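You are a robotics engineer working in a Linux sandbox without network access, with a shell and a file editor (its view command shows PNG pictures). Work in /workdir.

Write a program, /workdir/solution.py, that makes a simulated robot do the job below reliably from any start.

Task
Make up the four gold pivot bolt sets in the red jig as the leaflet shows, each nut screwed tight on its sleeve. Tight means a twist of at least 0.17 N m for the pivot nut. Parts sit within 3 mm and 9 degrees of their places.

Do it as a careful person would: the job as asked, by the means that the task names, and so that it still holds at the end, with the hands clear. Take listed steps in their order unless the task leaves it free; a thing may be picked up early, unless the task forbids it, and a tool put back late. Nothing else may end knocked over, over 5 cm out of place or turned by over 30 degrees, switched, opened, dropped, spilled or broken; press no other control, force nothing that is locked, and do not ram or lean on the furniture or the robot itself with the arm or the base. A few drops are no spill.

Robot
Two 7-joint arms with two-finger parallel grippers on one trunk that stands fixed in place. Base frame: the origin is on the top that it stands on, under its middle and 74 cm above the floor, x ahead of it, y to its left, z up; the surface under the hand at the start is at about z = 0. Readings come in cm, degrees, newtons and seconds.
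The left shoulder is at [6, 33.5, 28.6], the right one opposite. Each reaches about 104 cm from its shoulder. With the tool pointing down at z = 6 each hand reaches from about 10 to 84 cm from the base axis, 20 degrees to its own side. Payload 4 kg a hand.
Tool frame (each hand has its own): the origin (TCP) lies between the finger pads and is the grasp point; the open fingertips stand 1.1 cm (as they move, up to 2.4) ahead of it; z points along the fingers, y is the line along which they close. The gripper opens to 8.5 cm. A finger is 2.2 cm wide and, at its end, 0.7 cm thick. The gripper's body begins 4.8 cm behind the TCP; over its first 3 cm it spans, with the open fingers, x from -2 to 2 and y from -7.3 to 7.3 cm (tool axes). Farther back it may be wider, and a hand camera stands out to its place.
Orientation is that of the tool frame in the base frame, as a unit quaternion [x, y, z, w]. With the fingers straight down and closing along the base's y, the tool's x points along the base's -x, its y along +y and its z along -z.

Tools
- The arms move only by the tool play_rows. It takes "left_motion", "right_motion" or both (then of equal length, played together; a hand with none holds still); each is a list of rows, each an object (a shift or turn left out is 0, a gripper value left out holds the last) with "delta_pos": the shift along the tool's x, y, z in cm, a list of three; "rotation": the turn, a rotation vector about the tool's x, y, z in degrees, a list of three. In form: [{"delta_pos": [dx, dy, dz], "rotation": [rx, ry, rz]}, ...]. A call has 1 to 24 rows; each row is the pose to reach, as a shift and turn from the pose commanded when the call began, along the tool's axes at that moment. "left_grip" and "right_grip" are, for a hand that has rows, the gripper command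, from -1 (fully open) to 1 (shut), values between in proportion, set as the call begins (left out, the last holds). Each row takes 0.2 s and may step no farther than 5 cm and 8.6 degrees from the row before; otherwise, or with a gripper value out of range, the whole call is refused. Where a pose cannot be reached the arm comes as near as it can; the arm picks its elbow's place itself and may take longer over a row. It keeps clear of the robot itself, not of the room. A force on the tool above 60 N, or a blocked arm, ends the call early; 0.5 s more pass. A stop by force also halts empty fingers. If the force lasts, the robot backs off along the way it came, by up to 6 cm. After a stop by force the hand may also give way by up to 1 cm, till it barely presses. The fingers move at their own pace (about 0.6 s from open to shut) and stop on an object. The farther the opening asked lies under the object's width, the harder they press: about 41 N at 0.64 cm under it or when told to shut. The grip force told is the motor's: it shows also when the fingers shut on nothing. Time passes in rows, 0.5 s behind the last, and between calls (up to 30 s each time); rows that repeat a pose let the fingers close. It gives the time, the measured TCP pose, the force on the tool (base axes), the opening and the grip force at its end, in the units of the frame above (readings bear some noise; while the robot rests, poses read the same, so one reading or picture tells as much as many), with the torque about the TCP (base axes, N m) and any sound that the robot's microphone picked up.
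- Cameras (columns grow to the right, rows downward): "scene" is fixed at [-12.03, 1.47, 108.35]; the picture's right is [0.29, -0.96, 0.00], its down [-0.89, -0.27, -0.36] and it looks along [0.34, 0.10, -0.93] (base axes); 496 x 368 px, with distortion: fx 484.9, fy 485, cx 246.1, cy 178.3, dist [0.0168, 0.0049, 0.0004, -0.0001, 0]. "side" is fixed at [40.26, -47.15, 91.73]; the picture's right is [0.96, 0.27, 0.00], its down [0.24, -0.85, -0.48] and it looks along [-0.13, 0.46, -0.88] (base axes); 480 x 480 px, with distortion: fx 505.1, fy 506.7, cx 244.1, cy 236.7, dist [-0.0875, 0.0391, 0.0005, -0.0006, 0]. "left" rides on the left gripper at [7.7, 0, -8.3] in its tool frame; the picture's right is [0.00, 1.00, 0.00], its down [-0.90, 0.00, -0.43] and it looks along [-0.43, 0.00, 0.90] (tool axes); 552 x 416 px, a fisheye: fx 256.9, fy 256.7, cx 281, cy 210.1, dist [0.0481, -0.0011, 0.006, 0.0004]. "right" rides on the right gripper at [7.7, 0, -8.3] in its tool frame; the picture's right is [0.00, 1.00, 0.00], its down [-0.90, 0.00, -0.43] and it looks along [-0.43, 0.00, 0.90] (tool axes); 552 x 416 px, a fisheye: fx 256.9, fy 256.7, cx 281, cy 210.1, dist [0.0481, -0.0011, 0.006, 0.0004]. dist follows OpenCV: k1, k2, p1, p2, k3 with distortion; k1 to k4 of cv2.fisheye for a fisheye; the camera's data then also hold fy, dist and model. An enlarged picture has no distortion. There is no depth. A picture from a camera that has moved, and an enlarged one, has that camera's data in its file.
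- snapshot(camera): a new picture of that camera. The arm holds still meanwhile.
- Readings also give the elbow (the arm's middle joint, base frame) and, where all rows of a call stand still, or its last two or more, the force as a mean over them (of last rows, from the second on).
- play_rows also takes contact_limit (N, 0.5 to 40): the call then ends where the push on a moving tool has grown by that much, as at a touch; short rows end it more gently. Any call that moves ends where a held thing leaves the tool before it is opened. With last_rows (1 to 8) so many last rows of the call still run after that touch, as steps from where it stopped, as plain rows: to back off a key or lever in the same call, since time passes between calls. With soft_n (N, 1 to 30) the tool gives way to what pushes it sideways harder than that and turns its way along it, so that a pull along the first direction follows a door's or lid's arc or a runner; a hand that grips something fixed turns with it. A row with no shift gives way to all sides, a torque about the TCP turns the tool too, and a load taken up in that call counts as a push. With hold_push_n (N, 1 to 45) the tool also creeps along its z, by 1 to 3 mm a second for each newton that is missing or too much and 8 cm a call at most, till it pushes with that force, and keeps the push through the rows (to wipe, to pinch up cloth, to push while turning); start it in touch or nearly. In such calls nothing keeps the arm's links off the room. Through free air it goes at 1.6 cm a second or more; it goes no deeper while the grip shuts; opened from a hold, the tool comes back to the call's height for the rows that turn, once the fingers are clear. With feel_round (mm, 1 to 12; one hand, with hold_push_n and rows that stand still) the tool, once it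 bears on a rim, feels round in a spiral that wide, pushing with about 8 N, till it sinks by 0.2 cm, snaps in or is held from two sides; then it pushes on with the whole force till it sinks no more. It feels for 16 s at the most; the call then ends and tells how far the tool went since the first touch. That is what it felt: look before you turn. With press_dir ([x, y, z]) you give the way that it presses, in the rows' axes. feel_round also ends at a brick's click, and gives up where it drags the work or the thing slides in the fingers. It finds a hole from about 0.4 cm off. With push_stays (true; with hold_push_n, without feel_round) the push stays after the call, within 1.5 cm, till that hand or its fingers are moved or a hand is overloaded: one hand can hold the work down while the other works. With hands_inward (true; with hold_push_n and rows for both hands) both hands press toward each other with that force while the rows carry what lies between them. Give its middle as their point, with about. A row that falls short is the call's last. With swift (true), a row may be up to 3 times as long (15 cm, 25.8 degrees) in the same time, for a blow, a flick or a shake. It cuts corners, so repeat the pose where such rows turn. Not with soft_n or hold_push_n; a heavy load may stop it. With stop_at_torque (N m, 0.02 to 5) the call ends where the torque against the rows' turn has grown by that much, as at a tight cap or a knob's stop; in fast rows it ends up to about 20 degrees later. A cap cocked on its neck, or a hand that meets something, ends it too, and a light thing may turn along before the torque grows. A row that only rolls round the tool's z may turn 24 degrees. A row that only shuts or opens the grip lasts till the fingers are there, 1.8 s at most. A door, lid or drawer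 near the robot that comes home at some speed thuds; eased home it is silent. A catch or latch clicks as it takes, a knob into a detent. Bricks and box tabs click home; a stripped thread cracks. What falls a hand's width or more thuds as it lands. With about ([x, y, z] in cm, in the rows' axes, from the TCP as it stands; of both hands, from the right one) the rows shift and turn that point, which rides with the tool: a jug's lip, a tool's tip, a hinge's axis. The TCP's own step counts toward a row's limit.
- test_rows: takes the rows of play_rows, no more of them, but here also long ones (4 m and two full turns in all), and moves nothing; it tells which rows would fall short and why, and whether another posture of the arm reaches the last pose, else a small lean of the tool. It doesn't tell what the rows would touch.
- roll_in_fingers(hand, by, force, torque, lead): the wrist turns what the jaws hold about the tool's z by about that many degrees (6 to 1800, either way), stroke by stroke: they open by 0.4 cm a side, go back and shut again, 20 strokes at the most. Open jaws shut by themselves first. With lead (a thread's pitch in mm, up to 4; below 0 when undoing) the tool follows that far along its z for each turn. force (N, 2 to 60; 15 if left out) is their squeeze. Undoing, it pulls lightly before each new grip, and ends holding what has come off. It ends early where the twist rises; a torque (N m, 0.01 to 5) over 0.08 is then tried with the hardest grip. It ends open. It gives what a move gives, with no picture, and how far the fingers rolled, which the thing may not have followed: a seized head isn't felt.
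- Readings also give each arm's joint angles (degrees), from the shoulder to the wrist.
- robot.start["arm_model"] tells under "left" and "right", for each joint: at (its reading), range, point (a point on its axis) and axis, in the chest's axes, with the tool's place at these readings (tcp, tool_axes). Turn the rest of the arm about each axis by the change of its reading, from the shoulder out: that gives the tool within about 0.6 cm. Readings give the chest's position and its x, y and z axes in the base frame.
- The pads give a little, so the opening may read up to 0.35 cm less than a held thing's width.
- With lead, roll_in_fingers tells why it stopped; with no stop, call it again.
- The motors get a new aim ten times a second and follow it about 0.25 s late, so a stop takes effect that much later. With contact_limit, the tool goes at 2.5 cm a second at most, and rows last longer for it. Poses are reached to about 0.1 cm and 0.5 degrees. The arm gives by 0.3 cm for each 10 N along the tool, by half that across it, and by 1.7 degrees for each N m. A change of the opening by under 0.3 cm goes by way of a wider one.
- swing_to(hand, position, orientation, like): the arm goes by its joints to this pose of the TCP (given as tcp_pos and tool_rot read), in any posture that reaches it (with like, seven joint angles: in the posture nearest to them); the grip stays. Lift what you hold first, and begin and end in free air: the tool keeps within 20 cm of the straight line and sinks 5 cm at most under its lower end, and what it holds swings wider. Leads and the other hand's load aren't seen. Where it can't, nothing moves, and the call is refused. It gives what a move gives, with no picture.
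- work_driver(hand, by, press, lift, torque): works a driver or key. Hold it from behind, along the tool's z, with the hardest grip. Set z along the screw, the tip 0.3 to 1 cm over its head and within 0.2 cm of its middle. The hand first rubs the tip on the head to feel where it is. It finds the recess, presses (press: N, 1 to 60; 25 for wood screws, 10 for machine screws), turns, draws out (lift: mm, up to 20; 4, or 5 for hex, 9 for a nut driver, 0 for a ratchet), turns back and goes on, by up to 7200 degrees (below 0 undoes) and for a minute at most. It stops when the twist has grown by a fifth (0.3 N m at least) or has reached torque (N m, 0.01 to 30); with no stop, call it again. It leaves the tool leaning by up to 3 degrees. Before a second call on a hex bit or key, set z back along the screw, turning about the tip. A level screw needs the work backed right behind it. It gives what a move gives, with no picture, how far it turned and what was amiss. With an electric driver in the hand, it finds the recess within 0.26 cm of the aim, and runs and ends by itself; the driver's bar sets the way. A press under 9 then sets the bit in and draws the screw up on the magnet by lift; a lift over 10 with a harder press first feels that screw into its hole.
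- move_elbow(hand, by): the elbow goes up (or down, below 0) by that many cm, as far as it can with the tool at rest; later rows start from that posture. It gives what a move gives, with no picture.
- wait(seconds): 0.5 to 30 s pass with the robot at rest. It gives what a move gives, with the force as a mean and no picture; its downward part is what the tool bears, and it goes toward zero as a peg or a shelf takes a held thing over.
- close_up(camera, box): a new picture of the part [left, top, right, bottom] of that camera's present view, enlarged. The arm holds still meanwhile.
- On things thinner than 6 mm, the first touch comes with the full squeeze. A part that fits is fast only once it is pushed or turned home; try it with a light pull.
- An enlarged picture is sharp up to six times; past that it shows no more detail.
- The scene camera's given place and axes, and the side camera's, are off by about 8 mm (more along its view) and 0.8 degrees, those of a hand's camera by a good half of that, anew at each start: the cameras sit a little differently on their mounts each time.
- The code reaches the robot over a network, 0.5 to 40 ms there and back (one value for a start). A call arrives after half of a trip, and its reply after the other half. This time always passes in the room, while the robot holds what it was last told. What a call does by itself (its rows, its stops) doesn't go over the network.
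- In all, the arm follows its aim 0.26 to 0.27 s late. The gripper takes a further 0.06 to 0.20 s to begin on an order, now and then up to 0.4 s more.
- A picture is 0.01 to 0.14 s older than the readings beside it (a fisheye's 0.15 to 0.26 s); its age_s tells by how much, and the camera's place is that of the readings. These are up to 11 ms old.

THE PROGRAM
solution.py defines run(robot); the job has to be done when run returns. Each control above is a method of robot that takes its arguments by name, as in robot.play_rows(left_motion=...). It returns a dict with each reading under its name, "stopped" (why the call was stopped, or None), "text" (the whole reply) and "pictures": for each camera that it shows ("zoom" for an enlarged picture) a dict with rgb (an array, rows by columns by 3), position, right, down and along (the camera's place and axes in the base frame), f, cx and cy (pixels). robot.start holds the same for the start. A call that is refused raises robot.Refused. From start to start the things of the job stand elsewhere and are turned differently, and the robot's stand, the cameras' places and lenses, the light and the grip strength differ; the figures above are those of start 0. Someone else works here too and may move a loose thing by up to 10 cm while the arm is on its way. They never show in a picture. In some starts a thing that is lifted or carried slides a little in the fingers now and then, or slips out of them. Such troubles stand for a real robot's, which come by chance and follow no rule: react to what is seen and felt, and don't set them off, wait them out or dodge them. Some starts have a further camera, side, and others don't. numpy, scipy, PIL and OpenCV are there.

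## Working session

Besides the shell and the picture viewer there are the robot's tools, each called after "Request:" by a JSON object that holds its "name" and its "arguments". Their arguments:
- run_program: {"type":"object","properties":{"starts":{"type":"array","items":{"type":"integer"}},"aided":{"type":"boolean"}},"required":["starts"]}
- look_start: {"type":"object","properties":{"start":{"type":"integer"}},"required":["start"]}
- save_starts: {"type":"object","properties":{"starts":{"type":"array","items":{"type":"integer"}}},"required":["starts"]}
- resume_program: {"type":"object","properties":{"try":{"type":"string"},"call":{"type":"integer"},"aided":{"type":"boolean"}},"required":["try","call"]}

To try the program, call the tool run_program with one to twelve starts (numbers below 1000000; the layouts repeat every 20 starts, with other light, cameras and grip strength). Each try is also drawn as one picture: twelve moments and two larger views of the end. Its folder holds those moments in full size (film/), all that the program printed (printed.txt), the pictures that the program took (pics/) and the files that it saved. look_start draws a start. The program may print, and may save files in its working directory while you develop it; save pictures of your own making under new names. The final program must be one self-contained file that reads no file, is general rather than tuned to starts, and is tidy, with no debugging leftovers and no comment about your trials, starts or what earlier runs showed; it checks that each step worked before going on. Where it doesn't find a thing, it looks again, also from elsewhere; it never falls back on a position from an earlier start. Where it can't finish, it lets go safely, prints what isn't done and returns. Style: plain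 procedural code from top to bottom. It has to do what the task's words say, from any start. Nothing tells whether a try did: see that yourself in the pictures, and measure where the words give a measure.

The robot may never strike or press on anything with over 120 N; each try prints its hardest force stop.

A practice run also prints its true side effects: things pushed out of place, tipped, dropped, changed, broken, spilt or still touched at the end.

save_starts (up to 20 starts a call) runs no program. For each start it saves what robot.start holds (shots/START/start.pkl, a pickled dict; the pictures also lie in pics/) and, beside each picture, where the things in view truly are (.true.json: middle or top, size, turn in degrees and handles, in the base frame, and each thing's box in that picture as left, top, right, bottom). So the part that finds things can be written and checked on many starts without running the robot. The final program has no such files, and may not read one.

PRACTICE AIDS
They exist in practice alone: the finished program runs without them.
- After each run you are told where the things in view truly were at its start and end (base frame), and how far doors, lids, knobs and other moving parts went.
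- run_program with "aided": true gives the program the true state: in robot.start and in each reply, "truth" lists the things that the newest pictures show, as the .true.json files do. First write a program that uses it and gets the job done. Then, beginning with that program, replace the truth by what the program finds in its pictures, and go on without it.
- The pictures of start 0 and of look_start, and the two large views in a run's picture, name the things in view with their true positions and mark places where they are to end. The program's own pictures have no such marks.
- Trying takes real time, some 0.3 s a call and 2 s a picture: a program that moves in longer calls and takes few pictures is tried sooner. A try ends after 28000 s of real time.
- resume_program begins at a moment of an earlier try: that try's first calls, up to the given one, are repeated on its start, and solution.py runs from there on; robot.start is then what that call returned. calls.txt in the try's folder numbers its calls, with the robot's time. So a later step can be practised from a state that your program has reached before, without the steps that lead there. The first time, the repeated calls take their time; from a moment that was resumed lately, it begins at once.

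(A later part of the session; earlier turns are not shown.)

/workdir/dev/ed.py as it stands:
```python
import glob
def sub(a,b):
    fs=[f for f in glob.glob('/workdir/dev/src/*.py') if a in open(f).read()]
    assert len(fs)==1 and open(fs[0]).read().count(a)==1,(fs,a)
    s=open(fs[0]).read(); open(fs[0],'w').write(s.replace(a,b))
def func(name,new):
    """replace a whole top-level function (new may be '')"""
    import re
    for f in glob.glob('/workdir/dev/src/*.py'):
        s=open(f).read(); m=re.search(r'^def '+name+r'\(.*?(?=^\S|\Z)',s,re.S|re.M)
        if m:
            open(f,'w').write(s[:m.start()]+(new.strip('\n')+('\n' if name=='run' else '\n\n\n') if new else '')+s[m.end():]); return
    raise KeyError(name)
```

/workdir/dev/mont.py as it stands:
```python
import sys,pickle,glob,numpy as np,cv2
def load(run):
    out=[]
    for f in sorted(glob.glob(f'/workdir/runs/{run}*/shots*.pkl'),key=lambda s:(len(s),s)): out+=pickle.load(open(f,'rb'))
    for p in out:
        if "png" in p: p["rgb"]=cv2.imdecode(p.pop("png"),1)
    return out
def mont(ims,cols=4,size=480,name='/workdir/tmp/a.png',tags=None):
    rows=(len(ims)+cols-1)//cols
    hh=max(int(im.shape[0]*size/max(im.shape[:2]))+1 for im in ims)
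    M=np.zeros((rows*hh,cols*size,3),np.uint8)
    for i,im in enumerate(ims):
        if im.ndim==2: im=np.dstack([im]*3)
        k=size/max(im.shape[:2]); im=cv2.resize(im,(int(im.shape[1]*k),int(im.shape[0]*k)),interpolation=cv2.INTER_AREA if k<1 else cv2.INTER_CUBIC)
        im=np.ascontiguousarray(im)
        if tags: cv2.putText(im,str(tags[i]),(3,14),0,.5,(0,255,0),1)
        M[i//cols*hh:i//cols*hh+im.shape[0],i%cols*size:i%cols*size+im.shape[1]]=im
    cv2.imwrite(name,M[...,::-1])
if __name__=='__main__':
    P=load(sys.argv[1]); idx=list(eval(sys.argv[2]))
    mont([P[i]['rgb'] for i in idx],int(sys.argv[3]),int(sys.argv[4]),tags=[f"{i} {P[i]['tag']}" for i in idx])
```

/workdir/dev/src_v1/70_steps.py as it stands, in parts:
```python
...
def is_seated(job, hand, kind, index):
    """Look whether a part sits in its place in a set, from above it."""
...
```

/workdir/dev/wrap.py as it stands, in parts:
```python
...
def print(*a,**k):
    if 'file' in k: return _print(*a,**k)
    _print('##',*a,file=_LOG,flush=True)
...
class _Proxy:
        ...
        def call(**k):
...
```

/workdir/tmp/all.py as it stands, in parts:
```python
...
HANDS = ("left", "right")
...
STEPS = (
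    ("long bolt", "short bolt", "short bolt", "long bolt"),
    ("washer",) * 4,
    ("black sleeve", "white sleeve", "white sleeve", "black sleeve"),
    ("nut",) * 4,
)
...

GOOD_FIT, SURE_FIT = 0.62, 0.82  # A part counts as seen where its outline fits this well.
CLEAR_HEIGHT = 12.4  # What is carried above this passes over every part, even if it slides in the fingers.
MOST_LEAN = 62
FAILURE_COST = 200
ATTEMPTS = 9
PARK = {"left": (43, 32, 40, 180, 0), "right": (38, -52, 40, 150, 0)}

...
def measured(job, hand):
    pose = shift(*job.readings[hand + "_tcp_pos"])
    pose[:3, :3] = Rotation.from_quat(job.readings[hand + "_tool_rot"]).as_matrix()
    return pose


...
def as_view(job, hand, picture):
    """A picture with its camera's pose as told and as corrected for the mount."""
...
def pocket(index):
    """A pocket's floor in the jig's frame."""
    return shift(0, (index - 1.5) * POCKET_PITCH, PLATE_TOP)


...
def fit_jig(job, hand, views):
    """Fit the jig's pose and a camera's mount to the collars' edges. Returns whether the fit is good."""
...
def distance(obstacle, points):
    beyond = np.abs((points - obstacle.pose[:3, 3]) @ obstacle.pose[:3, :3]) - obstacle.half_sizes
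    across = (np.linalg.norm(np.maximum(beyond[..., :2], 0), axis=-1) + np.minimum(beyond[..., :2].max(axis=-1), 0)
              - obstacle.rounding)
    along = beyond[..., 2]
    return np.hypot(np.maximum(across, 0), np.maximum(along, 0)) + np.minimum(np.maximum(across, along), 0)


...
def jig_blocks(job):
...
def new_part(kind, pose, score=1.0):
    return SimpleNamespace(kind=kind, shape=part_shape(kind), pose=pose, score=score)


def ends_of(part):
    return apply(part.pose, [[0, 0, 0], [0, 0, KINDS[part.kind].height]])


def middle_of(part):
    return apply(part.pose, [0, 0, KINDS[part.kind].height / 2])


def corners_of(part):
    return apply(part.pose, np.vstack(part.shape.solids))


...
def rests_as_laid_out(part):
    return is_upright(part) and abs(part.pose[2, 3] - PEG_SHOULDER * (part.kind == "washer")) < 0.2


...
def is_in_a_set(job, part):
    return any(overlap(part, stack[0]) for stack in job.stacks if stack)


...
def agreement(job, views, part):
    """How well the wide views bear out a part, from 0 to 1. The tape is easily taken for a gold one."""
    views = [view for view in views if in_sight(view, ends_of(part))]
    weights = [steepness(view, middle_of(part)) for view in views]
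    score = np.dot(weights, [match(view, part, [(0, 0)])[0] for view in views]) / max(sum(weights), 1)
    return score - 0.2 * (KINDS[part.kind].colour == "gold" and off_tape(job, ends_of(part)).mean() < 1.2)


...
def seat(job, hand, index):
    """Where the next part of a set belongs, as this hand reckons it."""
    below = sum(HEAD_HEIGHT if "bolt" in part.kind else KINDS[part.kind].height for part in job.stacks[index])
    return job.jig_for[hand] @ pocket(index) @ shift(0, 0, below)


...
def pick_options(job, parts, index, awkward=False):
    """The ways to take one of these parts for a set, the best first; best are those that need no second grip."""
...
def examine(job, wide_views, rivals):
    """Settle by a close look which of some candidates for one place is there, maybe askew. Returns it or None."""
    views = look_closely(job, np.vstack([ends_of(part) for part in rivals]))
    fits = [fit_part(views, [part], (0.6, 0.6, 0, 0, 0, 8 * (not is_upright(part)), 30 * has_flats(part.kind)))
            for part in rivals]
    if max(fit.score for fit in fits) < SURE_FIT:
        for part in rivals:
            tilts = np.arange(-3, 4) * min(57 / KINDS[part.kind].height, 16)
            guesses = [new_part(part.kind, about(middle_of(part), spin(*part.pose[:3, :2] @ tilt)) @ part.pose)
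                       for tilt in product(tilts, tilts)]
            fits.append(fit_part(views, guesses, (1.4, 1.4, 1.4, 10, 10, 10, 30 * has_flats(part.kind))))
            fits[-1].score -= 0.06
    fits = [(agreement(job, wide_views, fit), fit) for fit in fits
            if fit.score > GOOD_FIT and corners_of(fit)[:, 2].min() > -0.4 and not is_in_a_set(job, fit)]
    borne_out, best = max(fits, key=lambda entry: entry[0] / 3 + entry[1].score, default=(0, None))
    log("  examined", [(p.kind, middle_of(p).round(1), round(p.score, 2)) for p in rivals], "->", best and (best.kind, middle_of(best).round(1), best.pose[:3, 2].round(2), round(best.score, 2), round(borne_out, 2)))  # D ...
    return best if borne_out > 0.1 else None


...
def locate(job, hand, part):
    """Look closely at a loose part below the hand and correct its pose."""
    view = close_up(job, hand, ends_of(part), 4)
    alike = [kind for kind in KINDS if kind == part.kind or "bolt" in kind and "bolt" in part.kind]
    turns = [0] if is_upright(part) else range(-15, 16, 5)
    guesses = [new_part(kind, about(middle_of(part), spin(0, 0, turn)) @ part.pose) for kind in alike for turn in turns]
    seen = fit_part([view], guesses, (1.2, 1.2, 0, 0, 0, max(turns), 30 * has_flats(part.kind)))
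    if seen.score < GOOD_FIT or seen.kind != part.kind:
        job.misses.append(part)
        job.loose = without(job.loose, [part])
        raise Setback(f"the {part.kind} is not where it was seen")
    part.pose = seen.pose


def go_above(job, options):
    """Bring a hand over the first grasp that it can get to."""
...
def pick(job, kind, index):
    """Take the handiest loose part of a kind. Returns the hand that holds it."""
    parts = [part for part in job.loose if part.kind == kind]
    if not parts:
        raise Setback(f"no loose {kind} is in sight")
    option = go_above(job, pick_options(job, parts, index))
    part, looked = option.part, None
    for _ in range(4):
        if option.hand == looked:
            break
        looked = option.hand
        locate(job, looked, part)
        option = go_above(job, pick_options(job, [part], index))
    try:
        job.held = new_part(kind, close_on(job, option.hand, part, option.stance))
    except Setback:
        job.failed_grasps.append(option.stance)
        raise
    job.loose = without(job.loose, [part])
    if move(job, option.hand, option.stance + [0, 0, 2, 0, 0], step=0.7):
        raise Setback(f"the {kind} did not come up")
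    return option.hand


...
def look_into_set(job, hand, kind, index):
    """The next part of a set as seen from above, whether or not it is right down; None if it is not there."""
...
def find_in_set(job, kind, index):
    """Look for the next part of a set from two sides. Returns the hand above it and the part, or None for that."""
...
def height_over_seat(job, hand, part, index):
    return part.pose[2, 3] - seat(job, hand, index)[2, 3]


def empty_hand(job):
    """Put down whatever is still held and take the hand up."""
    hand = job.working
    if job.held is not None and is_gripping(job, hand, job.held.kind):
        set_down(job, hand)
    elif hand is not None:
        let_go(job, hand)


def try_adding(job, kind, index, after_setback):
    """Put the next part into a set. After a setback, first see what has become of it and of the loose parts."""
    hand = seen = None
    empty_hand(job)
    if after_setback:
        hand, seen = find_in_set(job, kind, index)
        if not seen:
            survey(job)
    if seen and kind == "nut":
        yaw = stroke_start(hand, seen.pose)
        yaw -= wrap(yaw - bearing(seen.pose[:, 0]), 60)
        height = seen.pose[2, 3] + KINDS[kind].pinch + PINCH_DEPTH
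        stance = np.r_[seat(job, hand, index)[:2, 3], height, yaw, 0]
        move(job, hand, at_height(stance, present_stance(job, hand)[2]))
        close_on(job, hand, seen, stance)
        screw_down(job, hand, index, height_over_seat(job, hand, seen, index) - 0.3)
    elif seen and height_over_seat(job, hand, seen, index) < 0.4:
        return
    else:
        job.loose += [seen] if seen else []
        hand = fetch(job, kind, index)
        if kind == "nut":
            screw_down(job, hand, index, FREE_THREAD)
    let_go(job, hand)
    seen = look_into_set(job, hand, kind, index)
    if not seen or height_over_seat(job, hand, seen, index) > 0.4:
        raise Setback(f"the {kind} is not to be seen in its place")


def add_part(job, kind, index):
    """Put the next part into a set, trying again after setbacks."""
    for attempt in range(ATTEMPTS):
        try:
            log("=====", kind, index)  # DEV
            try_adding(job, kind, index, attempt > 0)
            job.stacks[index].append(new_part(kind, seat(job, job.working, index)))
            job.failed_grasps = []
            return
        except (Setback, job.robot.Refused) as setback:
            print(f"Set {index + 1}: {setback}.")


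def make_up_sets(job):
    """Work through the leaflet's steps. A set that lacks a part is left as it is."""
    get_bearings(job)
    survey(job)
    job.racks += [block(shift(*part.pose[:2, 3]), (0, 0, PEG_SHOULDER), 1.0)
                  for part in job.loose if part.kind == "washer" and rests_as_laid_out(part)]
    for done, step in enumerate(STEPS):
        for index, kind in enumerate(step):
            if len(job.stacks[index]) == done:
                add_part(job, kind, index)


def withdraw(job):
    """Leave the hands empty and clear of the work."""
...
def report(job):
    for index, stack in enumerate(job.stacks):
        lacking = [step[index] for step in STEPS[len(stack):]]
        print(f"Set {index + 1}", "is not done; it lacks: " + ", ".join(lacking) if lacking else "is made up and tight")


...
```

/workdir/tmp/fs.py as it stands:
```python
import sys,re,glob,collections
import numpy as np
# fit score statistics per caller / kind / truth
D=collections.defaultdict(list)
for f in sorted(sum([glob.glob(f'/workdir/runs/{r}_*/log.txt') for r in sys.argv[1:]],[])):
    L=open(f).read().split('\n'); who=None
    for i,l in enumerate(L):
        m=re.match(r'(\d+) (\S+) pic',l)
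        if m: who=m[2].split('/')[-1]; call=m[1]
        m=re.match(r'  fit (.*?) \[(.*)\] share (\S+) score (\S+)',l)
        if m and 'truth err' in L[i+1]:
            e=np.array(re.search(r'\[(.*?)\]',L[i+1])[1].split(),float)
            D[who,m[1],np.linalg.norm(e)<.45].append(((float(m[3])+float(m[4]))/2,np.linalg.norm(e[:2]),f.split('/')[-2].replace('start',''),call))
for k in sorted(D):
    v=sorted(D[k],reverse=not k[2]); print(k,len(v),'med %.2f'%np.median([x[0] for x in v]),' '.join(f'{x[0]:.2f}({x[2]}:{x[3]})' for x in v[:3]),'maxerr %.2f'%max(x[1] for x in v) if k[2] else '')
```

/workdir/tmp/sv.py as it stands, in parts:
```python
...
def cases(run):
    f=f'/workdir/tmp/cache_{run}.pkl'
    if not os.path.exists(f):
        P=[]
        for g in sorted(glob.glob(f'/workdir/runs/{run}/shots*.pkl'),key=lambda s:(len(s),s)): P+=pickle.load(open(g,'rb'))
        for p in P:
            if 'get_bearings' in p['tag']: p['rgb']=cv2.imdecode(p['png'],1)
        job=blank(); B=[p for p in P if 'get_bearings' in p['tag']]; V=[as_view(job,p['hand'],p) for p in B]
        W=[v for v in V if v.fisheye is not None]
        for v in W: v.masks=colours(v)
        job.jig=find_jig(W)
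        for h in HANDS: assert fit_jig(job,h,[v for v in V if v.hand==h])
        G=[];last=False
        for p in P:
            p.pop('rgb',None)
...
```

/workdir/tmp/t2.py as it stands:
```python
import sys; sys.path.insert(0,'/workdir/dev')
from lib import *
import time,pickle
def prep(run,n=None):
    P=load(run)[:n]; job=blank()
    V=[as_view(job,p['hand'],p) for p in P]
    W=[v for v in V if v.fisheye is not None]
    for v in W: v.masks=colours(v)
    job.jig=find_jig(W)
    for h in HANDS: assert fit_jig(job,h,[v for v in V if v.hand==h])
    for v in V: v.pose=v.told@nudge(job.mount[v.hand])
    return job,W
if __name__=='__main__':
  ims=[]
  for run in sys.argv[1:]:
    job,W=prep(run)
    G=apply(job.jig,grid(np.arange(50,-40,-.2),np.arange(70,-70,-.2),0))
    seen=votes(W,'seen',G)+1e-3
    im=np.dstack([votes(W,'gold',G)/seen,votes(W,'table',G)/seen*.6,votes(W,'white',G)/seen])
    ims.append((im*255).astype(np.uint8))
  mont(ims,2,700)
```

```bash
cd /workdir; cat > tmp/pp.py <<'E'
# usage: pp.py RUN cols size call...   (montage of the pictures taken at these calls)
import sys,glob,pickle; sys.path.insert(0,'/workdir/dev')
from mont import *
P={}
for g in glob.glob(f'/workdir/runs/{sys.argv[1]}/shots*.pkl'):
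    for p in pickle.load(open(g,'rb')): P[p['call']]=p
C=[int(c) for c in sys.argv[4:]]
mont([cv2.imdecode(P[c]['png'],1) for c in C],int(sys.argv[2]),int(sys.argv[3]),tags=[str(c) for c in C])
E
python3 tmp/pp.py 015_start77 3 440 212 262 265 268 271; ls runs/015_start77/fit_0265*
```

```text
runs/015_start77/fit_0265_025.jpg
runs/015_start77/fit_0265_026.jpg
runs/015_start77/fit_0265_027.jpg
runs/015_start77/fit_0265_028.jpg
runs/015_start77/fit_0265_029.jpg
runs/015_start77/fit_0265_030.jpg
runs/015_start77/fit_0265_031.jpg
runs/015_start77/fit_0265_032.jpg
runs/015_start77/fit_0265_033.jpg
runs/015_start77/fit_0265_034.jpg
runs/015_start77/fit_0265_035.jpg
runs/015_start77/fit_0265_036.jpg
```

View /workdir/tmp/a.png

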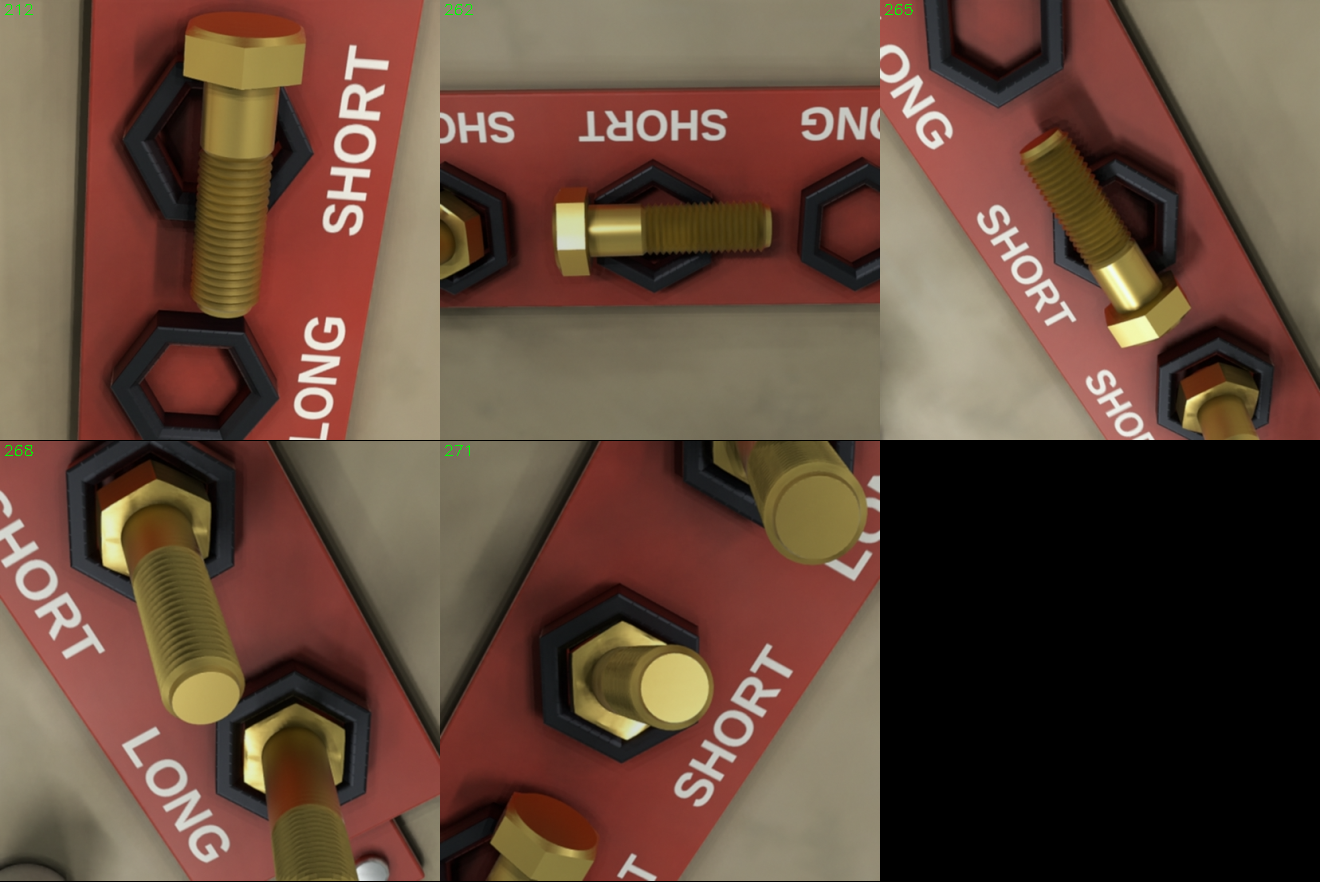

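```bash
cd /workdir; dev/show 2 660 runs/015_start77/fit_0265_031.jpg runs/015_start77/fit_0265_032.jpg; grep -h "examined" runs/01[1-5]_*/log.txt | grep -E -- "-> \('(long|short) bolt" | sed -E 's/.*-> //' | sed -E 's/array//g' | sort | awk 'NR%2==0' | head -40
```

```text
('long bolt', ([ 30.3, -22.3,   1. ]), ([-0.93, -0.37, -0.05]), 0.79, 0.84)
('long bolt', ([15.2, 27. ,  4.5]), ([-0., -0.,  1.]), 0.87, 0.66)
('long bolt', ([16.5, -2.9,  4.5]), ([ 0., -0.,  1.]), 0.87, 0.62)
('long bolt', ([16.6, -3. ,  4.6]), ([-0.,  0.,  1.]), 0.83, 0.61)
('long bolt', ([34.5, -4.9,  0.9]), ([-0.33, -0.94, -0.1 ]), 0.75, 0.76)
('long bolt', ([34.5, -5. ,  0.9]), ([-0.33, -0.94, -0.1 ]), 0.78, 0.82)
('long bolt', ([40.2, -3.6,  1. ]), ([ 0.99,  0.15, -0.05]), 0.77, 0.83)
('long bolt', ([41.9,  3.6,  1. ]), ([ 0.33,  0.94, -0.05]), 0.79, 0.79)
('long bolt', ([46. ,  5.8,  1. ]), ([ 0.94, -0.34, -0.07]), 0.67, 0.78)
('long bolt', ([46.4, -2.3,  1. ]), ([ 0.85,  0.52, -0.05]), 0.79, 0.86)
('long bolt', ([47.1, -1.2,  1. ]), ([ 0.56,  0.83, -0.05]), 0.72, 0.78)
('long bolt', ([56.1, 36.7,  0.9]), ([ 0.81,  0.58, -0.09]), 0.73, 0.82)
('short bolt', ([ 46.2, -13.4,   1. ]), ([-0.06, -1.  , -0.07]), 0.74, 0.82)
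('short bolt', ([13.3,  7. ,  1. ]), ([ 1.  ,  0.  , -0.07]), 0.68, 0.77)
('short bolt', ([25.6, -0.8,  1. ]), ([ 0.16,  0.98, -0.07]), 0.81, 0.82)
('short bolt', ([32.4,  1.1,  1.8]), ([ 0.99, -0.11, -0.07]), 0.77, 0.77)
('short bolt', ([37.3,  7.8,  1.8]), ([ 0.9 , -0.24, -0.37]), 0.74, 0.84)
('short bolt', ([42.9,  4.3,  1. ]), ([ 0.18,  0.98, -0.07]), 0.77, 0.83)
('short bolt', ([46.3, 10.9,  1. ]), ([ 0.78, -0.62, -0.07]), 0.75, 0.81)
```

View /workdir/tmp/a.png

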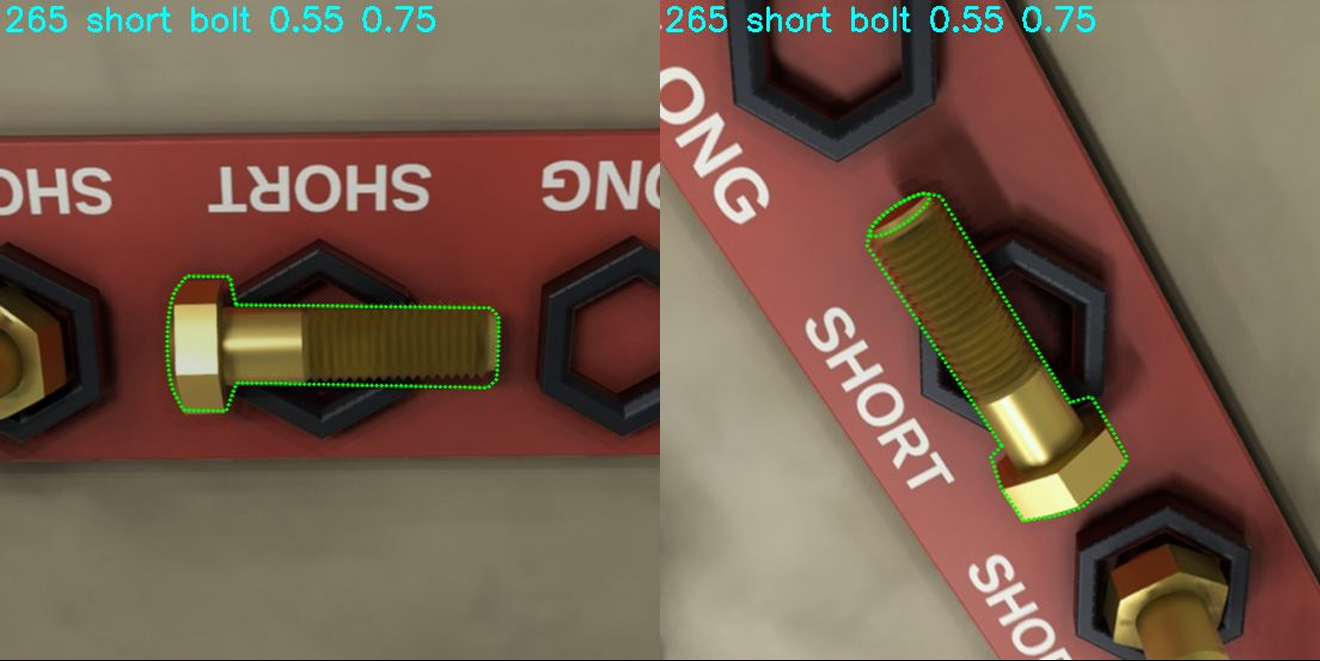

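```bash
cd /workdir/tmp; python3 fs.py 011 012 013 014 | grep -E "look_closely|locate"; grep -h "examined" ../runs/01[1-5]_*/log.txt | grep -E -- "-> \(" | sed -E 's/.*-> //; s/array//g' | awk '{print $NF, $(NF-1), $0}' | sort -n | head -12 | cut -c1-120
```

```text
('locate', 'black sleeve', np.True_) 95 med 0.92 0.74(014_57:1505) 0.78(014_57:1436) 0.78(014_55:1304) maxerr 0.15
('locate', 'long bolt', np.False_) 2 med 0.71 0.71(014_54:550) 0.71(014_62:418) 
('locate', 'long bolt', np.True_) 111 med 0.86 0.66(014_62:397) 0.71(014_57:148) 0.72(014_54:529) maxerr 0.28
('locate', 'nut', np.True_) 205 med 0.90 0.73(013_48:1248) 0.79(014_59:1524) 0.79(014_65:851) maxerr 0.20
('locate', 'short bolt', np.True_) 117 med 0.84 0.68(014_62:330) 0.69(014_54:478) 0.70(014_59:274) maxerr 0.21
('locate', 'washer', np.False_) 2 med 0.48 0.56(014_54:851) 0.41(012_42:250) 
('locate', 'washer', np.True_) 209 med 0.85 0.47(014_62:534) 0.63(014_66:599) 0.72(014_59:624) maxerr 0.25
('locate', 'white sleeve', np.True_) 106 med 0.97 0.89(014_61:659) 0.89(011_21:526) 0.90(012_35:401) maxerr 0.16
('look_closely', 'black sleeve', np.False_) 55 med 0.33 0.63(014_55:1200) 0.47(014_54:671) 0.47(014_54:453) 
('look_closely', 'black sleeve', np.True_) 44 med 0.83 0.52(012_32:554) 0.59(014_55:1022) 0.64(014_62:1015) maxerr 0.32
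('look_closely', 'long bolt', np.True_) 40 med 0.78 0.55(014_64:367) 0.56(013_48:203) 0.65(014_54:271) maxerr 0.21
('look_closely', 'nut', np.False_) 69 med 0.43 0.75(013_48:1241) 0.74(013_48:1241) 0.71(013_52:832) 
('look_closely', 'nut', np.True_) 116 med 0.75 0.46(013_48:1241) 0.49(014_66:995) 0.52(012_35:132) maxerr 0.30
('look_closely', 'short bolt', np.False_) 5 med 0.41 0.53(014_54:447) 0.51(014_55:347) 0.41(014_55:347) 
('look_closely', 'short bolt', np.True_) 29 med 0.72 0.47(014_59:370) 0.55(014_59:370) 0.62(014_59:370) maxerr 0.18
('look_closely', 'washer', np.False_) 30 med 0.42 0.54(014_58:448) 0.53(014_54:1213) 0.52(014_54:1065) 
('look_closely', 'washer', np.True_) 84 med 0.85 0.49(014_54:665) 0.59(014_66:672) 0.64(014_62:588) maxerr 0.18
('look_closely', 'white sleeve', np.False_) 73 med 0.27 0.60(014_57:1204) 0.53(014_57:966) 0.53(014_61:570) 
('look_closely', 'white sleeve', np.True_) 27 med 0.91 0.79(014_61:652) 0.80(014_54:1441) 0.81(014_61:646) maxerr 0.14
0.36) 0.74, ('nut', ([ 51. , -39.2,   0.7]), ([0., 0., 1.]), 0.74, 0.36)
0.37) 0.77, ('nut', ([ 51. , -39.3,   0.7]), ([0.02, 0.01, 1.  ]), 0.77, 0.37)
0.38) 0.84, ('nut', ([ 51. , -39.3,   0.7]), ([0.02, 0.01, 1.  ]), 0.84, 0.38)
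0.41) 0.86, ('nut', ([ 17.2, -39.3,   0.7]), ([ 0., -0.,  1.]), 0.86, 0.41)
0.43) 0.81, ('nut', ([ 17. , -36.5,   0.7]), ([-0.,  0.,  1.]), 0.81, 0.43)
0.45) 0.73, ('nut', ([15.2, -9.6,  0.7]), ([0., 0., 1.]), 0.73, 0.45)
0.48) 0.68, ('nut', ([ 19.7, -16.5,   0.7]), ([0., 0., 1.]), 0.68, 0.48)
0.48) 0.72, ('nut', ([18.3,  0.2,  0.7]), ([-0., -0.,  1.]), 0.72, 0.48)
0.48) 0.99, ('white sleeve', ([  7.8, -21.6,   2. ]), ([-0.,  0.,  1.]), 0.99, 0.48)
0.49) 0.81, ('nut', ([ 18. , -15. ,   0.7]), ([ 0., -0.,  1.]), 0.81, 0.49)
0.49) 0.82, ('nut', ([ 22.5, -35.1,   0.7]), ([-0.,  0.,  1.]), 0.82, 0.49)
0.5) 0.75, ('nut', ([ 22.5, -35. ,   0.7]), ([-0., -0.,  1.]), 0.75, 0.5)
```

```bash
cd /workdir/dev; export OMP_NUM_THREADS=1 OPENBLAS_NUM_THREADS=1 OPENCV_FOR_THREADS_NUM=1; python3 - <<'E'
from ed import *
sub("""GOOD_FIT, SURE_FIT = 0.62, 0.82  # A part counts as seen where its outline fits this well.
""","""FAIR_FIT, GOOD_FIT, SURE_FIT = 0.5, 0.62, 0.82  # Grades of how well a part's outline fits a picture.
""")
sub("""ATTEMPTS = 9
""","""ROUNDS, ATTEMPTS = 3, 4  # For each step: how often to go round the sets, and how often to try at each.
""")
sub("""    fits = [(agreement(job, wide_views, fit), fit) for fit in fits
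            if fit.score > GOOD_FIT and corners_of(fit)[:, 2].min() > -0.4 and not is_in_a_set(job, fit)]
    borne_out, best = max(fits, key=lambda entry: entry[0] / 3 + entry[1].score, default=(0, None))
""","""    fits = [(fit.score + (agreement(job, wide_views, fit) - 0.35) / 3, fit) for fit in fits
            if fit.score > FAIR_FIT and corners_of(fit)[:, 2].min() > -0.4 and not is_in_a_set(job, fit)]
    borne_out, best = max(fits, key=lambda entry: entry[0], default=(0, None))
""")
sub("return best if borne_out > 0.1 else None","return best if borne_out > GOOD_FIT else None")
sub("    if seen.score < GOOD_FIT or seen.kind != part.kind:","    if seen.score < (GOOD_FIT if rests_as_laid_out(part) else FAIR_FIT) or seen.kind != part.kind:")
sub('''    """Take the handiest loose part of a kind. Returns the hand that holds it."""
''','''    """Take the handiest loose part of a kind, but first one that has fallen onto the jig. Returns the hand."""
''')
sub("""    option = go_above(job, pick_options(job, parts, index))
    part, looked""","""    strays = [part for part in parts if distance(jig_blocks(job)[0], ends_of(part) * [1, 1, 0]).min() < 0.5]
    strays.sort(key=lambda part: np.linalg.norm(middle_of(part)[:2] - (job.jig @ pocket(index))[:2, 3]))
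    option = go_above(job, pick_options(job, strays[:1], index) or pick_options(job, parts, index))
    part, looked""")
sub('''def empty_hand(job):''','''def is_seated(job, hand, seen, index):
    return bool(seen) and height_over_seat(job, hand, seen, index) < 0.4


def check_bolts(job):
    """See that nothing has knocked a bare bolt askew or out of its pocket; if so, its set is begun afresh."""
    for index, stack in enumerate(job.stacks):
        if len(stack) == 1:
            bolt = stack.pop()
            if is_seated(job, *find_in_set(job, bolt.kind, index), index):
                stack.append(bolt)
            else:
                print(f"Set {index + 1}: the {bolt.kind} no longer sits in its pocket.")


def empty_hand(job):''')
sub("""    if after_setback:
        hand, seen = find_in_set(job, kind, index)
""","""    if after_setback:
        if "bolt" in kind:
            check_bolts(job)
        hand, seen = find_in_set(job, kind, index)
""")
sub("    elif seen and height_over_seat(job, hand, seen, index) < 0.4:","    elif is_seated(job, hand, seen, index):")
sub("    if not seen or height_over_seat(job, hand, seen, index) > 0.4:","    if not is_seated(job, hand, seen, index):")
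sub("""    seen = look_into_set(job, hand, kind, index)
    if not is_seated(job, hand, seen, index):""","""    if not is_seated(job, hand, look_into_set(job, hand, kind, index), index):""")
sub("def add_part(job, kind, index):","def add_part(job, kind, index, tried_before):")
sub("try_adding(job, kind, index, attempt > 0)","try_adding(job, kind, index, tried_before or attempt > 0)")
sub("""        for index, kind in enumerate(step):
            if len(job.stacks[index]) == done:
                add_part(job, kind, index)
""","""        for lap, (index, kind) in product(range(ROUNDS), enumerate(step)):
            if len(job.stacks[index]) == done:
                add_part(job, kind, index, tried_before=lap > 0)
""")
E
sed -n 196,212p ../runs/015_start77/calls.txt | cut -c1-140
```

```text
196 345.8 s test_rows
197 346.9 s play_rows
198 348.0 s play_rows
199 351.0 s play_rows
200 352.1 s play_rows
201 353.3 s play_rows
202 355.2 s play_rows
203 357.5 s swing_to
204 358.4 s play_rows
205 358.4 s test_rows
206 359.6 s play_rows
207 362.1 s swing_to
208 364.7 s swing_to
209 366.0 s play_rows
210 369.0 s swing_to
211 369.8 s play_rows
212 369.8 s close_up
```

```bash
cd /workdir/dev; export OMP_NUM_THREADS=1 OPENBLAS_NUM_THREADS=1 OPENCV_FOR_THREADS_NUM=1; python3 - <<'E'
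from ed import *
sub("""            job.failed_grasps = []
            return
""","""            job.loose = [part for part in job.loose if not is_in_a_set(job, part)]
            job.failed_grasps = []
            return
""")
E
cd ../tmp; cat > mk77.py <<'E'
from sv import *
import base64,zlib,json
S.log=lambda *a:0
job,W,L=next(cases('015_start77'))
d={k:getattr(job,k) for k in('mount','jig','walls','leaflet','racks','tape')}
d['lens']={v.hand:SimpleNamespace(**{k:x for k,x in v.__dict__.items() if k not in('rgb','masks')}) for v in W}
P=load('015_start77'); B=[p for p in P if 'get_bearings' in p['tag']]; d['jig_for']={}
for h in HANDS: fit_jig(job,h,[as_view(job,h,p) for p in B if p['hand']==h]); d['jig_for'][h]=job.jig
open('/workdir/dev/e7.py','w').write('''
# ======== practice only: go on from a moment of an earlier try
import pickle,base64
def run(robot):
    job=SimpleNamespace(robot=robot,readings=dict(robot.start),working='right',held=None,loose=[],stacks=[[],[],[],[]],misses=[],failed_grasps=[],surveys=1,**pickle.loads(base64.b64decode(%r)))
    job.aim={h:measured(job,h) for h in HANDS}
    for k in (0,1): job.stacks[k].append(new_part(STEPS[0][k],seat(job,'left',k)))
    add_part(job,'short bolt',2,True)
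    for done,step in enumerate(STEPS[:2]):
        for lap,(index,kind) in product(range(ROUNDS),enumerate(step)):
            if len(job.stacks[index])==done: add_part(job,kind,index,lap>0)
    withdraw(job); report(job)
''' % base64.b64encode(pickle.dumps(d)))
E
python3 mk77.py; cd ..; dev/build dev/e7.py
```

```text
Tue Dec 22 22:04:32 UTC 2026
```

Request:
{"name": "resume_program", "arguments": {"try": "015_start77", "call": 204, "aided": true}}

```text
start 77: the program ran to its end; ended at 1623 s after 747 calls; force stops 0; side effects: none; picture: runs/016_start77/film.png
truly, at the start (base frame, cm): long pivot bolt middle [16.6, -2.9, 4.5], turned -88.0 degrees; pivot washer middle [34.2, -26.0, 2.8], turned -90.0 degrees; black sleeve middle [32.2, 24.7, 3.2], turned 87.0 degrees; short pivot bolt middle [53.8, 24.5, 3.3], turned -147.0 degrees; pivot washer middle [34.2, -31.4, 2.8], turned -90.0 degrees; white sleeve middle [20.4, -15.0, 1.9], turned -23.0 degrees; short pivot bolt middle [18.7, 9.3, 3.3], turned 139.0 degrees; pivot washer middle [34.2, -36.8, 2.8], turned -90.0 degrees; white sleeve middle [17.1, -31.9, 1.9], turned 31.0 degrees; long pivot bolt middle [35.8, 3.3, 4.5], turned -166.0 degrees; pivot washer middle [34.1, -42.2, 2.8], turned -90.0 degrees; black sleeve middle [39.2, 35.9, 3.2], turned 22.0 degrees; pivot nut middle [26.4, -33.5, 0.7], turned -149.0 degrees; pivot nut middle [41.3, -29.7, 0.7], turned 173.0 degrees; pivot nut middle [42.2, -1.5, 0.7], turned -57.0 degrees; pivot nut middle [11.8, -17.0, 0.7], turned 92.0 degrees
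truly, at the end (base frame, cm): long pivot bolt middle [29.0, 5.9, 5.3], turned 152.0 degrees; pivot washer middle [29.0, -13.9, 2.0], turned -91.0 degrees; black sleeve middle [32.2, 24.7, 3.2], turned 87.0 degrees; short pivot bolt middle [29.0, -0.7, 4.1], turned -149.0 degrees; pivot washer middle [29.0, 5.9, 2.0], turned -92.0 degrees; white sleeve middle [20.4, -15.0, 1.9], turned -23.0 degrees; short pivot bolt middle [29.0, -7.3, 4.1], turned 90.0 degrees; pivot washer middle [29.0, -0.7, 2.0], turned -90.0 degrees; white sleeve middle [17.1, -31.9, 1.9], turned 31.0 degrees; long pivot bolt middle [29.0, -13.9, 5.3], turned 150.0 degrees; pivot washer middle [29.0, -7.3, 2.0], turned 90.0 degrees; black sleeve middle [39.2, 35.9, 3.2], turned 22.0 degrees; pivot nut middle [26.4, -33.5, 0.7], turned -149.0 degrees; pivot nut middle [41.3, -29.7, 0.7], turned 173.0 degrees; pivot nut middle [42.2, -1.5, 0.7], turned -57.0 degrees; pivot nut middle [11.8, -17.0, 0.7], turned 92.0 degrees
```

```bash
cd /workdir; dev/build; grep -n -E "^##|=====|examined|option|placing|fitting|short by" runs/016_start77/log.txt | sed -E 's/array//g' | cut -c1-250 | head -70
```

```text
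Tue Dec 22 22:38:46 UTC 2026
1:===== short bolt 2
28:## Set 2: the short bolt no longer sits in its pocket.
110:  examined [('short bolt', ([28.8, -0.3,  2.5]), 0.61), ('nut', ([28.8,  1.2,  2.8]), 0.54), ('nut', ([28.6,  1.5,  1.2]), 0.53), ('short bolt', ([28.5, -0.3,  1. ]), 0.52)] -> ('short bolt', ([28.7, -0.4,  2.6]), ([-0.02,  1.  ,  0.05]), 0.68, 0
123:  examined [('long bolt', ([16.8, -3. ,  4.5]), 0.56), ('short bolt', ([16.2, -3. ,  3.2]), 0.52), ('nut', ([16.8, -3. ,  1.2]), 0.38)] -> ('long bolt', ([16.6, -3. ,  4.5]), ([-0.,  0.,  1.]), 0.83, 0.94)
138:  examined [('nut', ([ 12.4, -16.9,   0.6]), 0.51), ('nut', ([ 12.4, -16.8,   1.2]), 0.38)] -> ('nut', ([ 11.9, -17. ,   0.7]), ([0.03, 0.04, 1.  ]), 0.77, 0.84)
149:  examined [('nut', ([ 26.4, -33.6,   0.6]), 0.48), ('nut', ([ 26.8, -33. ,   1.2]), 0.29)] -> ('nut', ([ 26.5, -33.6,   0.7]), ([-0., -0.,  1.]), 0.87, 0.93)
172:  examined [('short bolt', ([28.8, -9.7,  3.2]), 0.36), ('short bolt', ([28.3, -9.2,  2.5]), 0.26), ('short bolt', ([28.2, -9.3,  1.8]), 0.25), ('short bolt', ([29.2, -9.6,  4. ]), 0.24)] -> ('short bolt', ([29.1, -8.5,  4.3]), ([-0.  , -0.36,  0
177:  option right short bolt [ 28.7  -0.4   4.3 271.2   0. ] 61.9
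184:  option right short bolt [ 28.7  -0.4   4.3 271.4   0. ] 61.7
201:  placing [ 38.   16.1   3.2 255.   -0.1] 1.2
209:  option right short bolt [ 29.1  -8.5   6.  -90.1   0. ] 22.4
216:  option right short bolt [ 29.1  -8.4   6.  -90.5   0. ] 22.3
226:  fitting [ 29.1  -0.1   5.8 269.7  21.4] 3.9
237:  short by 0.73
240:  now short by 0.11
248:===== short bolt 1
256:  option left short bolt [ 38.2  16.9   2.8 255.   32. ] 25.4
263:  option left short bolt [ 38.9  17.4   2.8 257.3  32. ] 24.5
278:## Set 2: the left hand was stopped on its way.
279:===== short bolt 1
376:  examined [('short bolt', ([44.7, 25.2,  1. ]), 0.62)] -> ('short bolt', ([44.5, 25.1,  1. ]), ([ 0.96,  0.25, -0.07]), 0.68, 0.84)
384:  option left short bolt [ 44.5  25.1   2.7 194.8   0. ] 51.4
391:  option left short bolt [ 44.5  25.1   2.7 193.    0. ] 50.5
404:  placing [ 38.   16.    2.9 135.   -4.4] 1.2
412:  option left short bolt [ 38.7  15.5   2.8 135.1  32. ] 27.3
416:## Set 2: the short bolt is not where it was seen.
417:===== short bolt 1
502:  examined [('short bolt', ([40.2, 13.5,  1. ]), 0.63)] -> ('short bolt', ([40.1, 13.6,  1. ]), ([ 0.55, -0.83, -0.07]), 0.69, 0.82)
508:  option right short bolt [ 40.8  12.6   2.6 -56.3 -45. ] 27.6
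515:  option right short bolt [ 40.8  12.7   2.6 -55.2 -45. ] 28.6
529:  placing [36.4 16.   4.6  0.  48.9] 7.2
538:  option right short bolt [ 37.9  16.    5.1 306.7   0. ] 3.3
545:  option right short bolt [ 38.1  15.9   5.1 302.6   0. ] 3.3
555:  fitting [ 29.1  -7.2   6.  269.9   0.2] 2.2
562:  short by 0.03
570:===== long bolt 3
575:  option right long bolt [ 16.6  -3.    7.4 300.    0. ] 1.7
582:  option right long bolt [ 16.6  -3.    7.4 301.6   0. ] 1.7
590:## Set 4: the right hand was stopped on its way.
591:===== long bolt 3
688:  examined [('long bolt', ([10.3, -9.6,  1. ]), 0.59)] -> ('long bolt', ([10.1, -9.6,  1. ]), ([-0.62, -0.78, -0.05]), 0.75, 0.9)
695:  option left long bolt [ 9.8 -9.9  2.8 51.5 15. ] 52.1
702:  option left long bolt [10.  -9.6  2.7 51.1  0. ] 52.2
713:## Set 4: the left hand was stopped on its way.
714:===== long bolt 3
808:  examined [('long bolt', ([  1.2, -16.2,   1. ]), 0.46)] -> ('long bolt', ([  1. , -16.5,   1.1]), ([ 0.6 , -0.8 , -0.06]), 0.71, 0.8)
813:  option left long bolt [  1.  -16.5   2.8 -53.1   0. ] 51.1
820:  option left long bolt [  1.  -16.5   2.8 -53.4   0. ] 50.5
837:  placing [ 16.   -0.1   3.  105.    3.8] 2.8
848:  option right long bolt [ 15.9   0.8   2.8 285.1  32. ] 30.1
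855:  option right long bolt [ 16.1  -0.1   2.9 285.9   0. ] 52.3
873:  placing [ 16.1   0.1   3.9 210.   -0.1] 1.2
881:  option right long bolt [ 16.9   0.5   2.8 209.8  32. ] 23.6
888:  option right long bolt [ 17.3   0.7   2.8 209.9  32. ] 23.6
905:  placing [ 17.6   4.4   5.3  15.  -58. ] 8.3
914:  option right long bolt [16.1  4.   7.4 29.7  0. ] 1.6
921:  option right long bolt [16.3  4.   7.4 29.3  0. ] 1.4
931:  fitting [ 29.1   5.9   8.1 285.3  -0. ] 0.7
941:  short by 0.66
944:  now short by -0.05
950:===== washer 0
959:  option left washer [ 34.2 -25.9   4.6  90.    0. ] 7.7
966:  option left washer [ 34.3 -25.9   4.5  90.    0. ] 6.8
976:  fitting [ 29.1 -13.8   5.8  90.    0. ] 1.4
983:  short by 0.03
989:===== washer 1
996:  option right washer [ 34.2 -42.1   4.6  90.    0. ] 15.4
1003:  option right washer [ 34.2 -42.2   4.5  90.    0. ] 14.5
1013:  fitting [ 29.1  -7.2   4.6 270.   -0.2] 6.3
1020:  short by 4.79
```

```bash
cd /workdir; dev/lg 016_start77 1003 1045 190 | sed -E 's/ q \[[^]]*\]//' | grep -v set_grip; for d in runs/01[1-5]_*; do awk -v d=$d '/^=====/{k=$0} /^  short by/{if($3>0.4||$3<-0.4) print d,NR,k,$0}' $d/log.txt; done
```

```text
  option right washer [ 34.2 -42.2   4.5  90.    0. ] 14.5
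670 pick/close_on R  n6 [34.24,-42.05,6.69] yl 89.9 0.2 F [0.6,-0.5,-1.4] Tz 0.0 w 4.53
671 pick/close_on R  n6 contact=6 [34.21,-42.29,4.55] yl 89.9 0.2 F [-0.4,0.1,0.6] Tz 0.0 w 4.53
673 fetch/pick R  n3 [34.17,-42.2,6.56] yl 89.8 -0.2 F [0.2,0.1,-0.6] Tz -0.01 w 3.04
674 travel/rise R  n6 [33.99,-42.19,14.82] yl 89.8 -0.2 F [-0.1,0.3,-0.8] Tz 0.01 w 3.04
675 travel/swing R swing_to [29.14,-7.19,14.72] yl -90.2 0.0 F [0.7,-0.1,-0.5] Tz -0.04 w 3.04
677 bring_in/can_reach test {'every row is in reach': ''}
  fitting [ 29.1  -7.2   4.6 270.   -0.2] 6.3
678 bring_in/check_hold pic 137
  fit washer [-0.    0.02 -0.19 -0.    0.   -0.    0.  ] share 0.95 score 0.91
    truth err [0.07 0.02 0.09] yaw  
679 bring_in/lower R  n2 [29.04,-7.21,14.74] yl -89.8 0.0 F [0.4,0.6,-0.5] Tz 0.01 w 3.04
680 bring_in/lower R  n3 [28.9,-7.31,12.19] yl -89.8 -0.4 F [0.2,-0.1,-0.2] Tz -0.01 w 3.04
681 bring_in/lower R  n24 contact=4 [29.17,-7.29,9.2] yl -89.8 -0.4 F [0.0,0.4,-0.2] Tz 0.01 w 3.04 stopped in row 12 (right hand): the force on the tool changed by 
  short by 4.79
682 travel/rise R  n4 [29.14,-7.12,14.67] yl -89.8 -0.5 F [0.4,-0.1,-0.7] Tz 0.02 w 3.04
683 travel/swing R swing_to [29.13,-7.23,14.76] yl -89.8 -0.5 F [0.1,0.4,0.2] Tz 0.02 w 3.04
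685 bring_in/can_reach test {'every row is in reach': ''}
  fitting [ 29.1  -7.2   4.4 270.   -0.2] 7.1
686 bring_in/check_hold pic 138
  fit washer [ 0.04  0.03  0.03  0.   -0.    0.   -0.  ] share 0.97 score 0.96
    truth err [0.05 0.05 0.1 ] yaw  
687 bring_in/lower R  n2 [29.12,-7.23,14.75] yl -89.8 -0.4 F [0.5,0.3,0.2] Tz 0.02 w 3.04
688 bring_in/lower R  n3 [29.23,-7.35,12.14] yl -90.2 -0.1 F [1.4,0.7,-0.6] Tz 0.01 w 3.04
689 bring_in/lower R  n24 contact=4 [29.07,-7.3,5.06] yl -90.2 -0.1 F [-0.7,0.0,-0.1] Tz 0.01 w 3.04
690 bring_in/lower R  n2 contact=4 [29.05,-7.31,4.49] yl -90.2 -0.1 F [-0.4,-0.8,-0.8] Tz -0.03 w 3.04
  short by 0.06
692 let_go/rise R  n7 [29.07,-7.25,14.75] yl -90.2 -0.1 F [0.2,0.3,0.9] Tz -0.02 w 4.53
693 try_adding/look_into_set pic 139
  fit washer [-0.   -0.08 -0.    0.    0.    0.    0.  ] share 0.99 score 1.00
    truth err [ 0.1  -0.08 -0.05] yaw  
===== washer 2
695 travel/swing R swing_to [34.3,-36.69,14.77] yl -90.3 -0.1 F [-0.9,0.0,-0.6] Tz 0.0 w 4.53
697 go_above/can_reach test {'every row is in reach': ''}
  option right washer [ 34.2 -36.7   4.6 270.    0. ] 16.3
698 pick/locate pic 140
runs/011_start21 362 ===== long bolt 3   short by 0.54
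runs/011_start23 188 ===== long bolt 0   short by 0.48
runs/011_start24 493 ===== long bolt 3   short by 2.4
runs/011_start31 286 ===== long bolt 3   short by 0.57
runs/012_start33 177 ===== long bolt 0   short by 0.58
runs/012_start40 328 ===== long bolt 3   short by 0.43
runs/012_start45 173 ===== long bolt 0   short by 0.58
runs/012_start45 213 ===== short bolt 1   short by 0.58
runs/012_start56 228 ===== short bolt 1   short by 0.69
runs/012_start56 310 ===== long bolt 3   short by 0.62
runs/013_start32 260 ===== short bolt 2   short by 3.97
runs/013_start42 189 ===== long bolt 0   short by 0.55
runs/013_start46 220 ===== short bolt 1   short by 3.83
runs/013_start46 268 ===== short bolt 2   short by 0.66
runs/013_start50 187 ===== long bolt 0   short by 0.62
runs/013_start50 304 ===== long bolt 3   short by 0.57
runs/013_start53 248 ===== short bolt 2   short by 0.62
runs/013_start53 288 ===== long bolt 3   short by 0.68
runs/014_start54 693 ===== short bolt 2   short by 3.8
runs/014_start55 636 ===== short bolt 2   short by 3.99
runs/014_start57 469 ===== short bolt 2   short by 0.64
runs/014_start58 193 ===== short bolt 1   short by 0.65
runs/014_start58 231 ===== short bolt 2   short by 0.67
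runs/014_start58 274 ===== long bolt 3   short by 0.65
runs/014_start59 327 ===== short bolt 1   short by 0.69
runs/014_start61 203 ===== short bolt 1   short by 0.61
runs/014_start61 276 ===== long bolt 3   short by 0.65
runs/014_start62 1005 ===== washer 3   short by 6.31
runs/014_start62 1016 ===== washer 3   short by 6.16
runs/014_start63 286 ===== short bolt 1   short by 0.57
runs/014_start64 325 ===== short bolt 2   short by 0.55
runs/015_start67 225 ===== short bolt 2   short by 0.52
runs/015_start68 165 ===== long bolt 0   short by 0.62
runs/015_start69 272 ===== long bolt 3   short by 0.58
runs/015_start70 222 ===== short bolt 2   short by 0.56
runs/015_start70 257 ===== long bolt 3   short by 0.54
runs/015_start72 505 ===== long bolt 3   short by 2.47
runs/015_start73 229 ===== short bolt 2   short by 0.57
runs/015_start74 296 ===== short bolt 2   short by 0.63
runs/015_start74 332 ===== long bolt 3   short by 0.53
runs/015_start77 1162 ===== washer 1   short by 0.81
runs/015_start77 1208 ===== washer 1   short by 0.62
runs/015_start77 1369 ===== washer 1   short by 1.22
runs/015_start77 1414 ===== washer 1   short by 1.14
runs/015_start77 1456 ===== washer 1   short by 1.53
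runs/015_start77 1612 ===== washer 1   short by 0.74
runs/015_start77 1658 ===== washer 1   short by 0.55
runs/015_start77 1701 ===== washer 1   short by 0.66
runs/015_start77 1744 ===== washer 1   short by 0.7
runs/015_start77 1912 ===== black sleeve 0   short by 1.55
runs/015_start77 1951 ===== black sleeve 0   short by 1.44
runs/015_start77 1990 ===== black sleeve 0   short by 0.81
runs/015_start77 2029 ===== black sleeve 0   short by 1.26
runs/015_start77 2068 ===== black sleeve 0   short by 1.42
runs/015_start77 2107 ===== black sleeve 0   short by 1.18
runs/015_start77 2146 ===== black sleeve 0   short by 1.15
runs/015_start78 176 ===== long bolt 0   short by 0.61
runs/015_start78 214 ===== short bolt 1   short by 0.57
```

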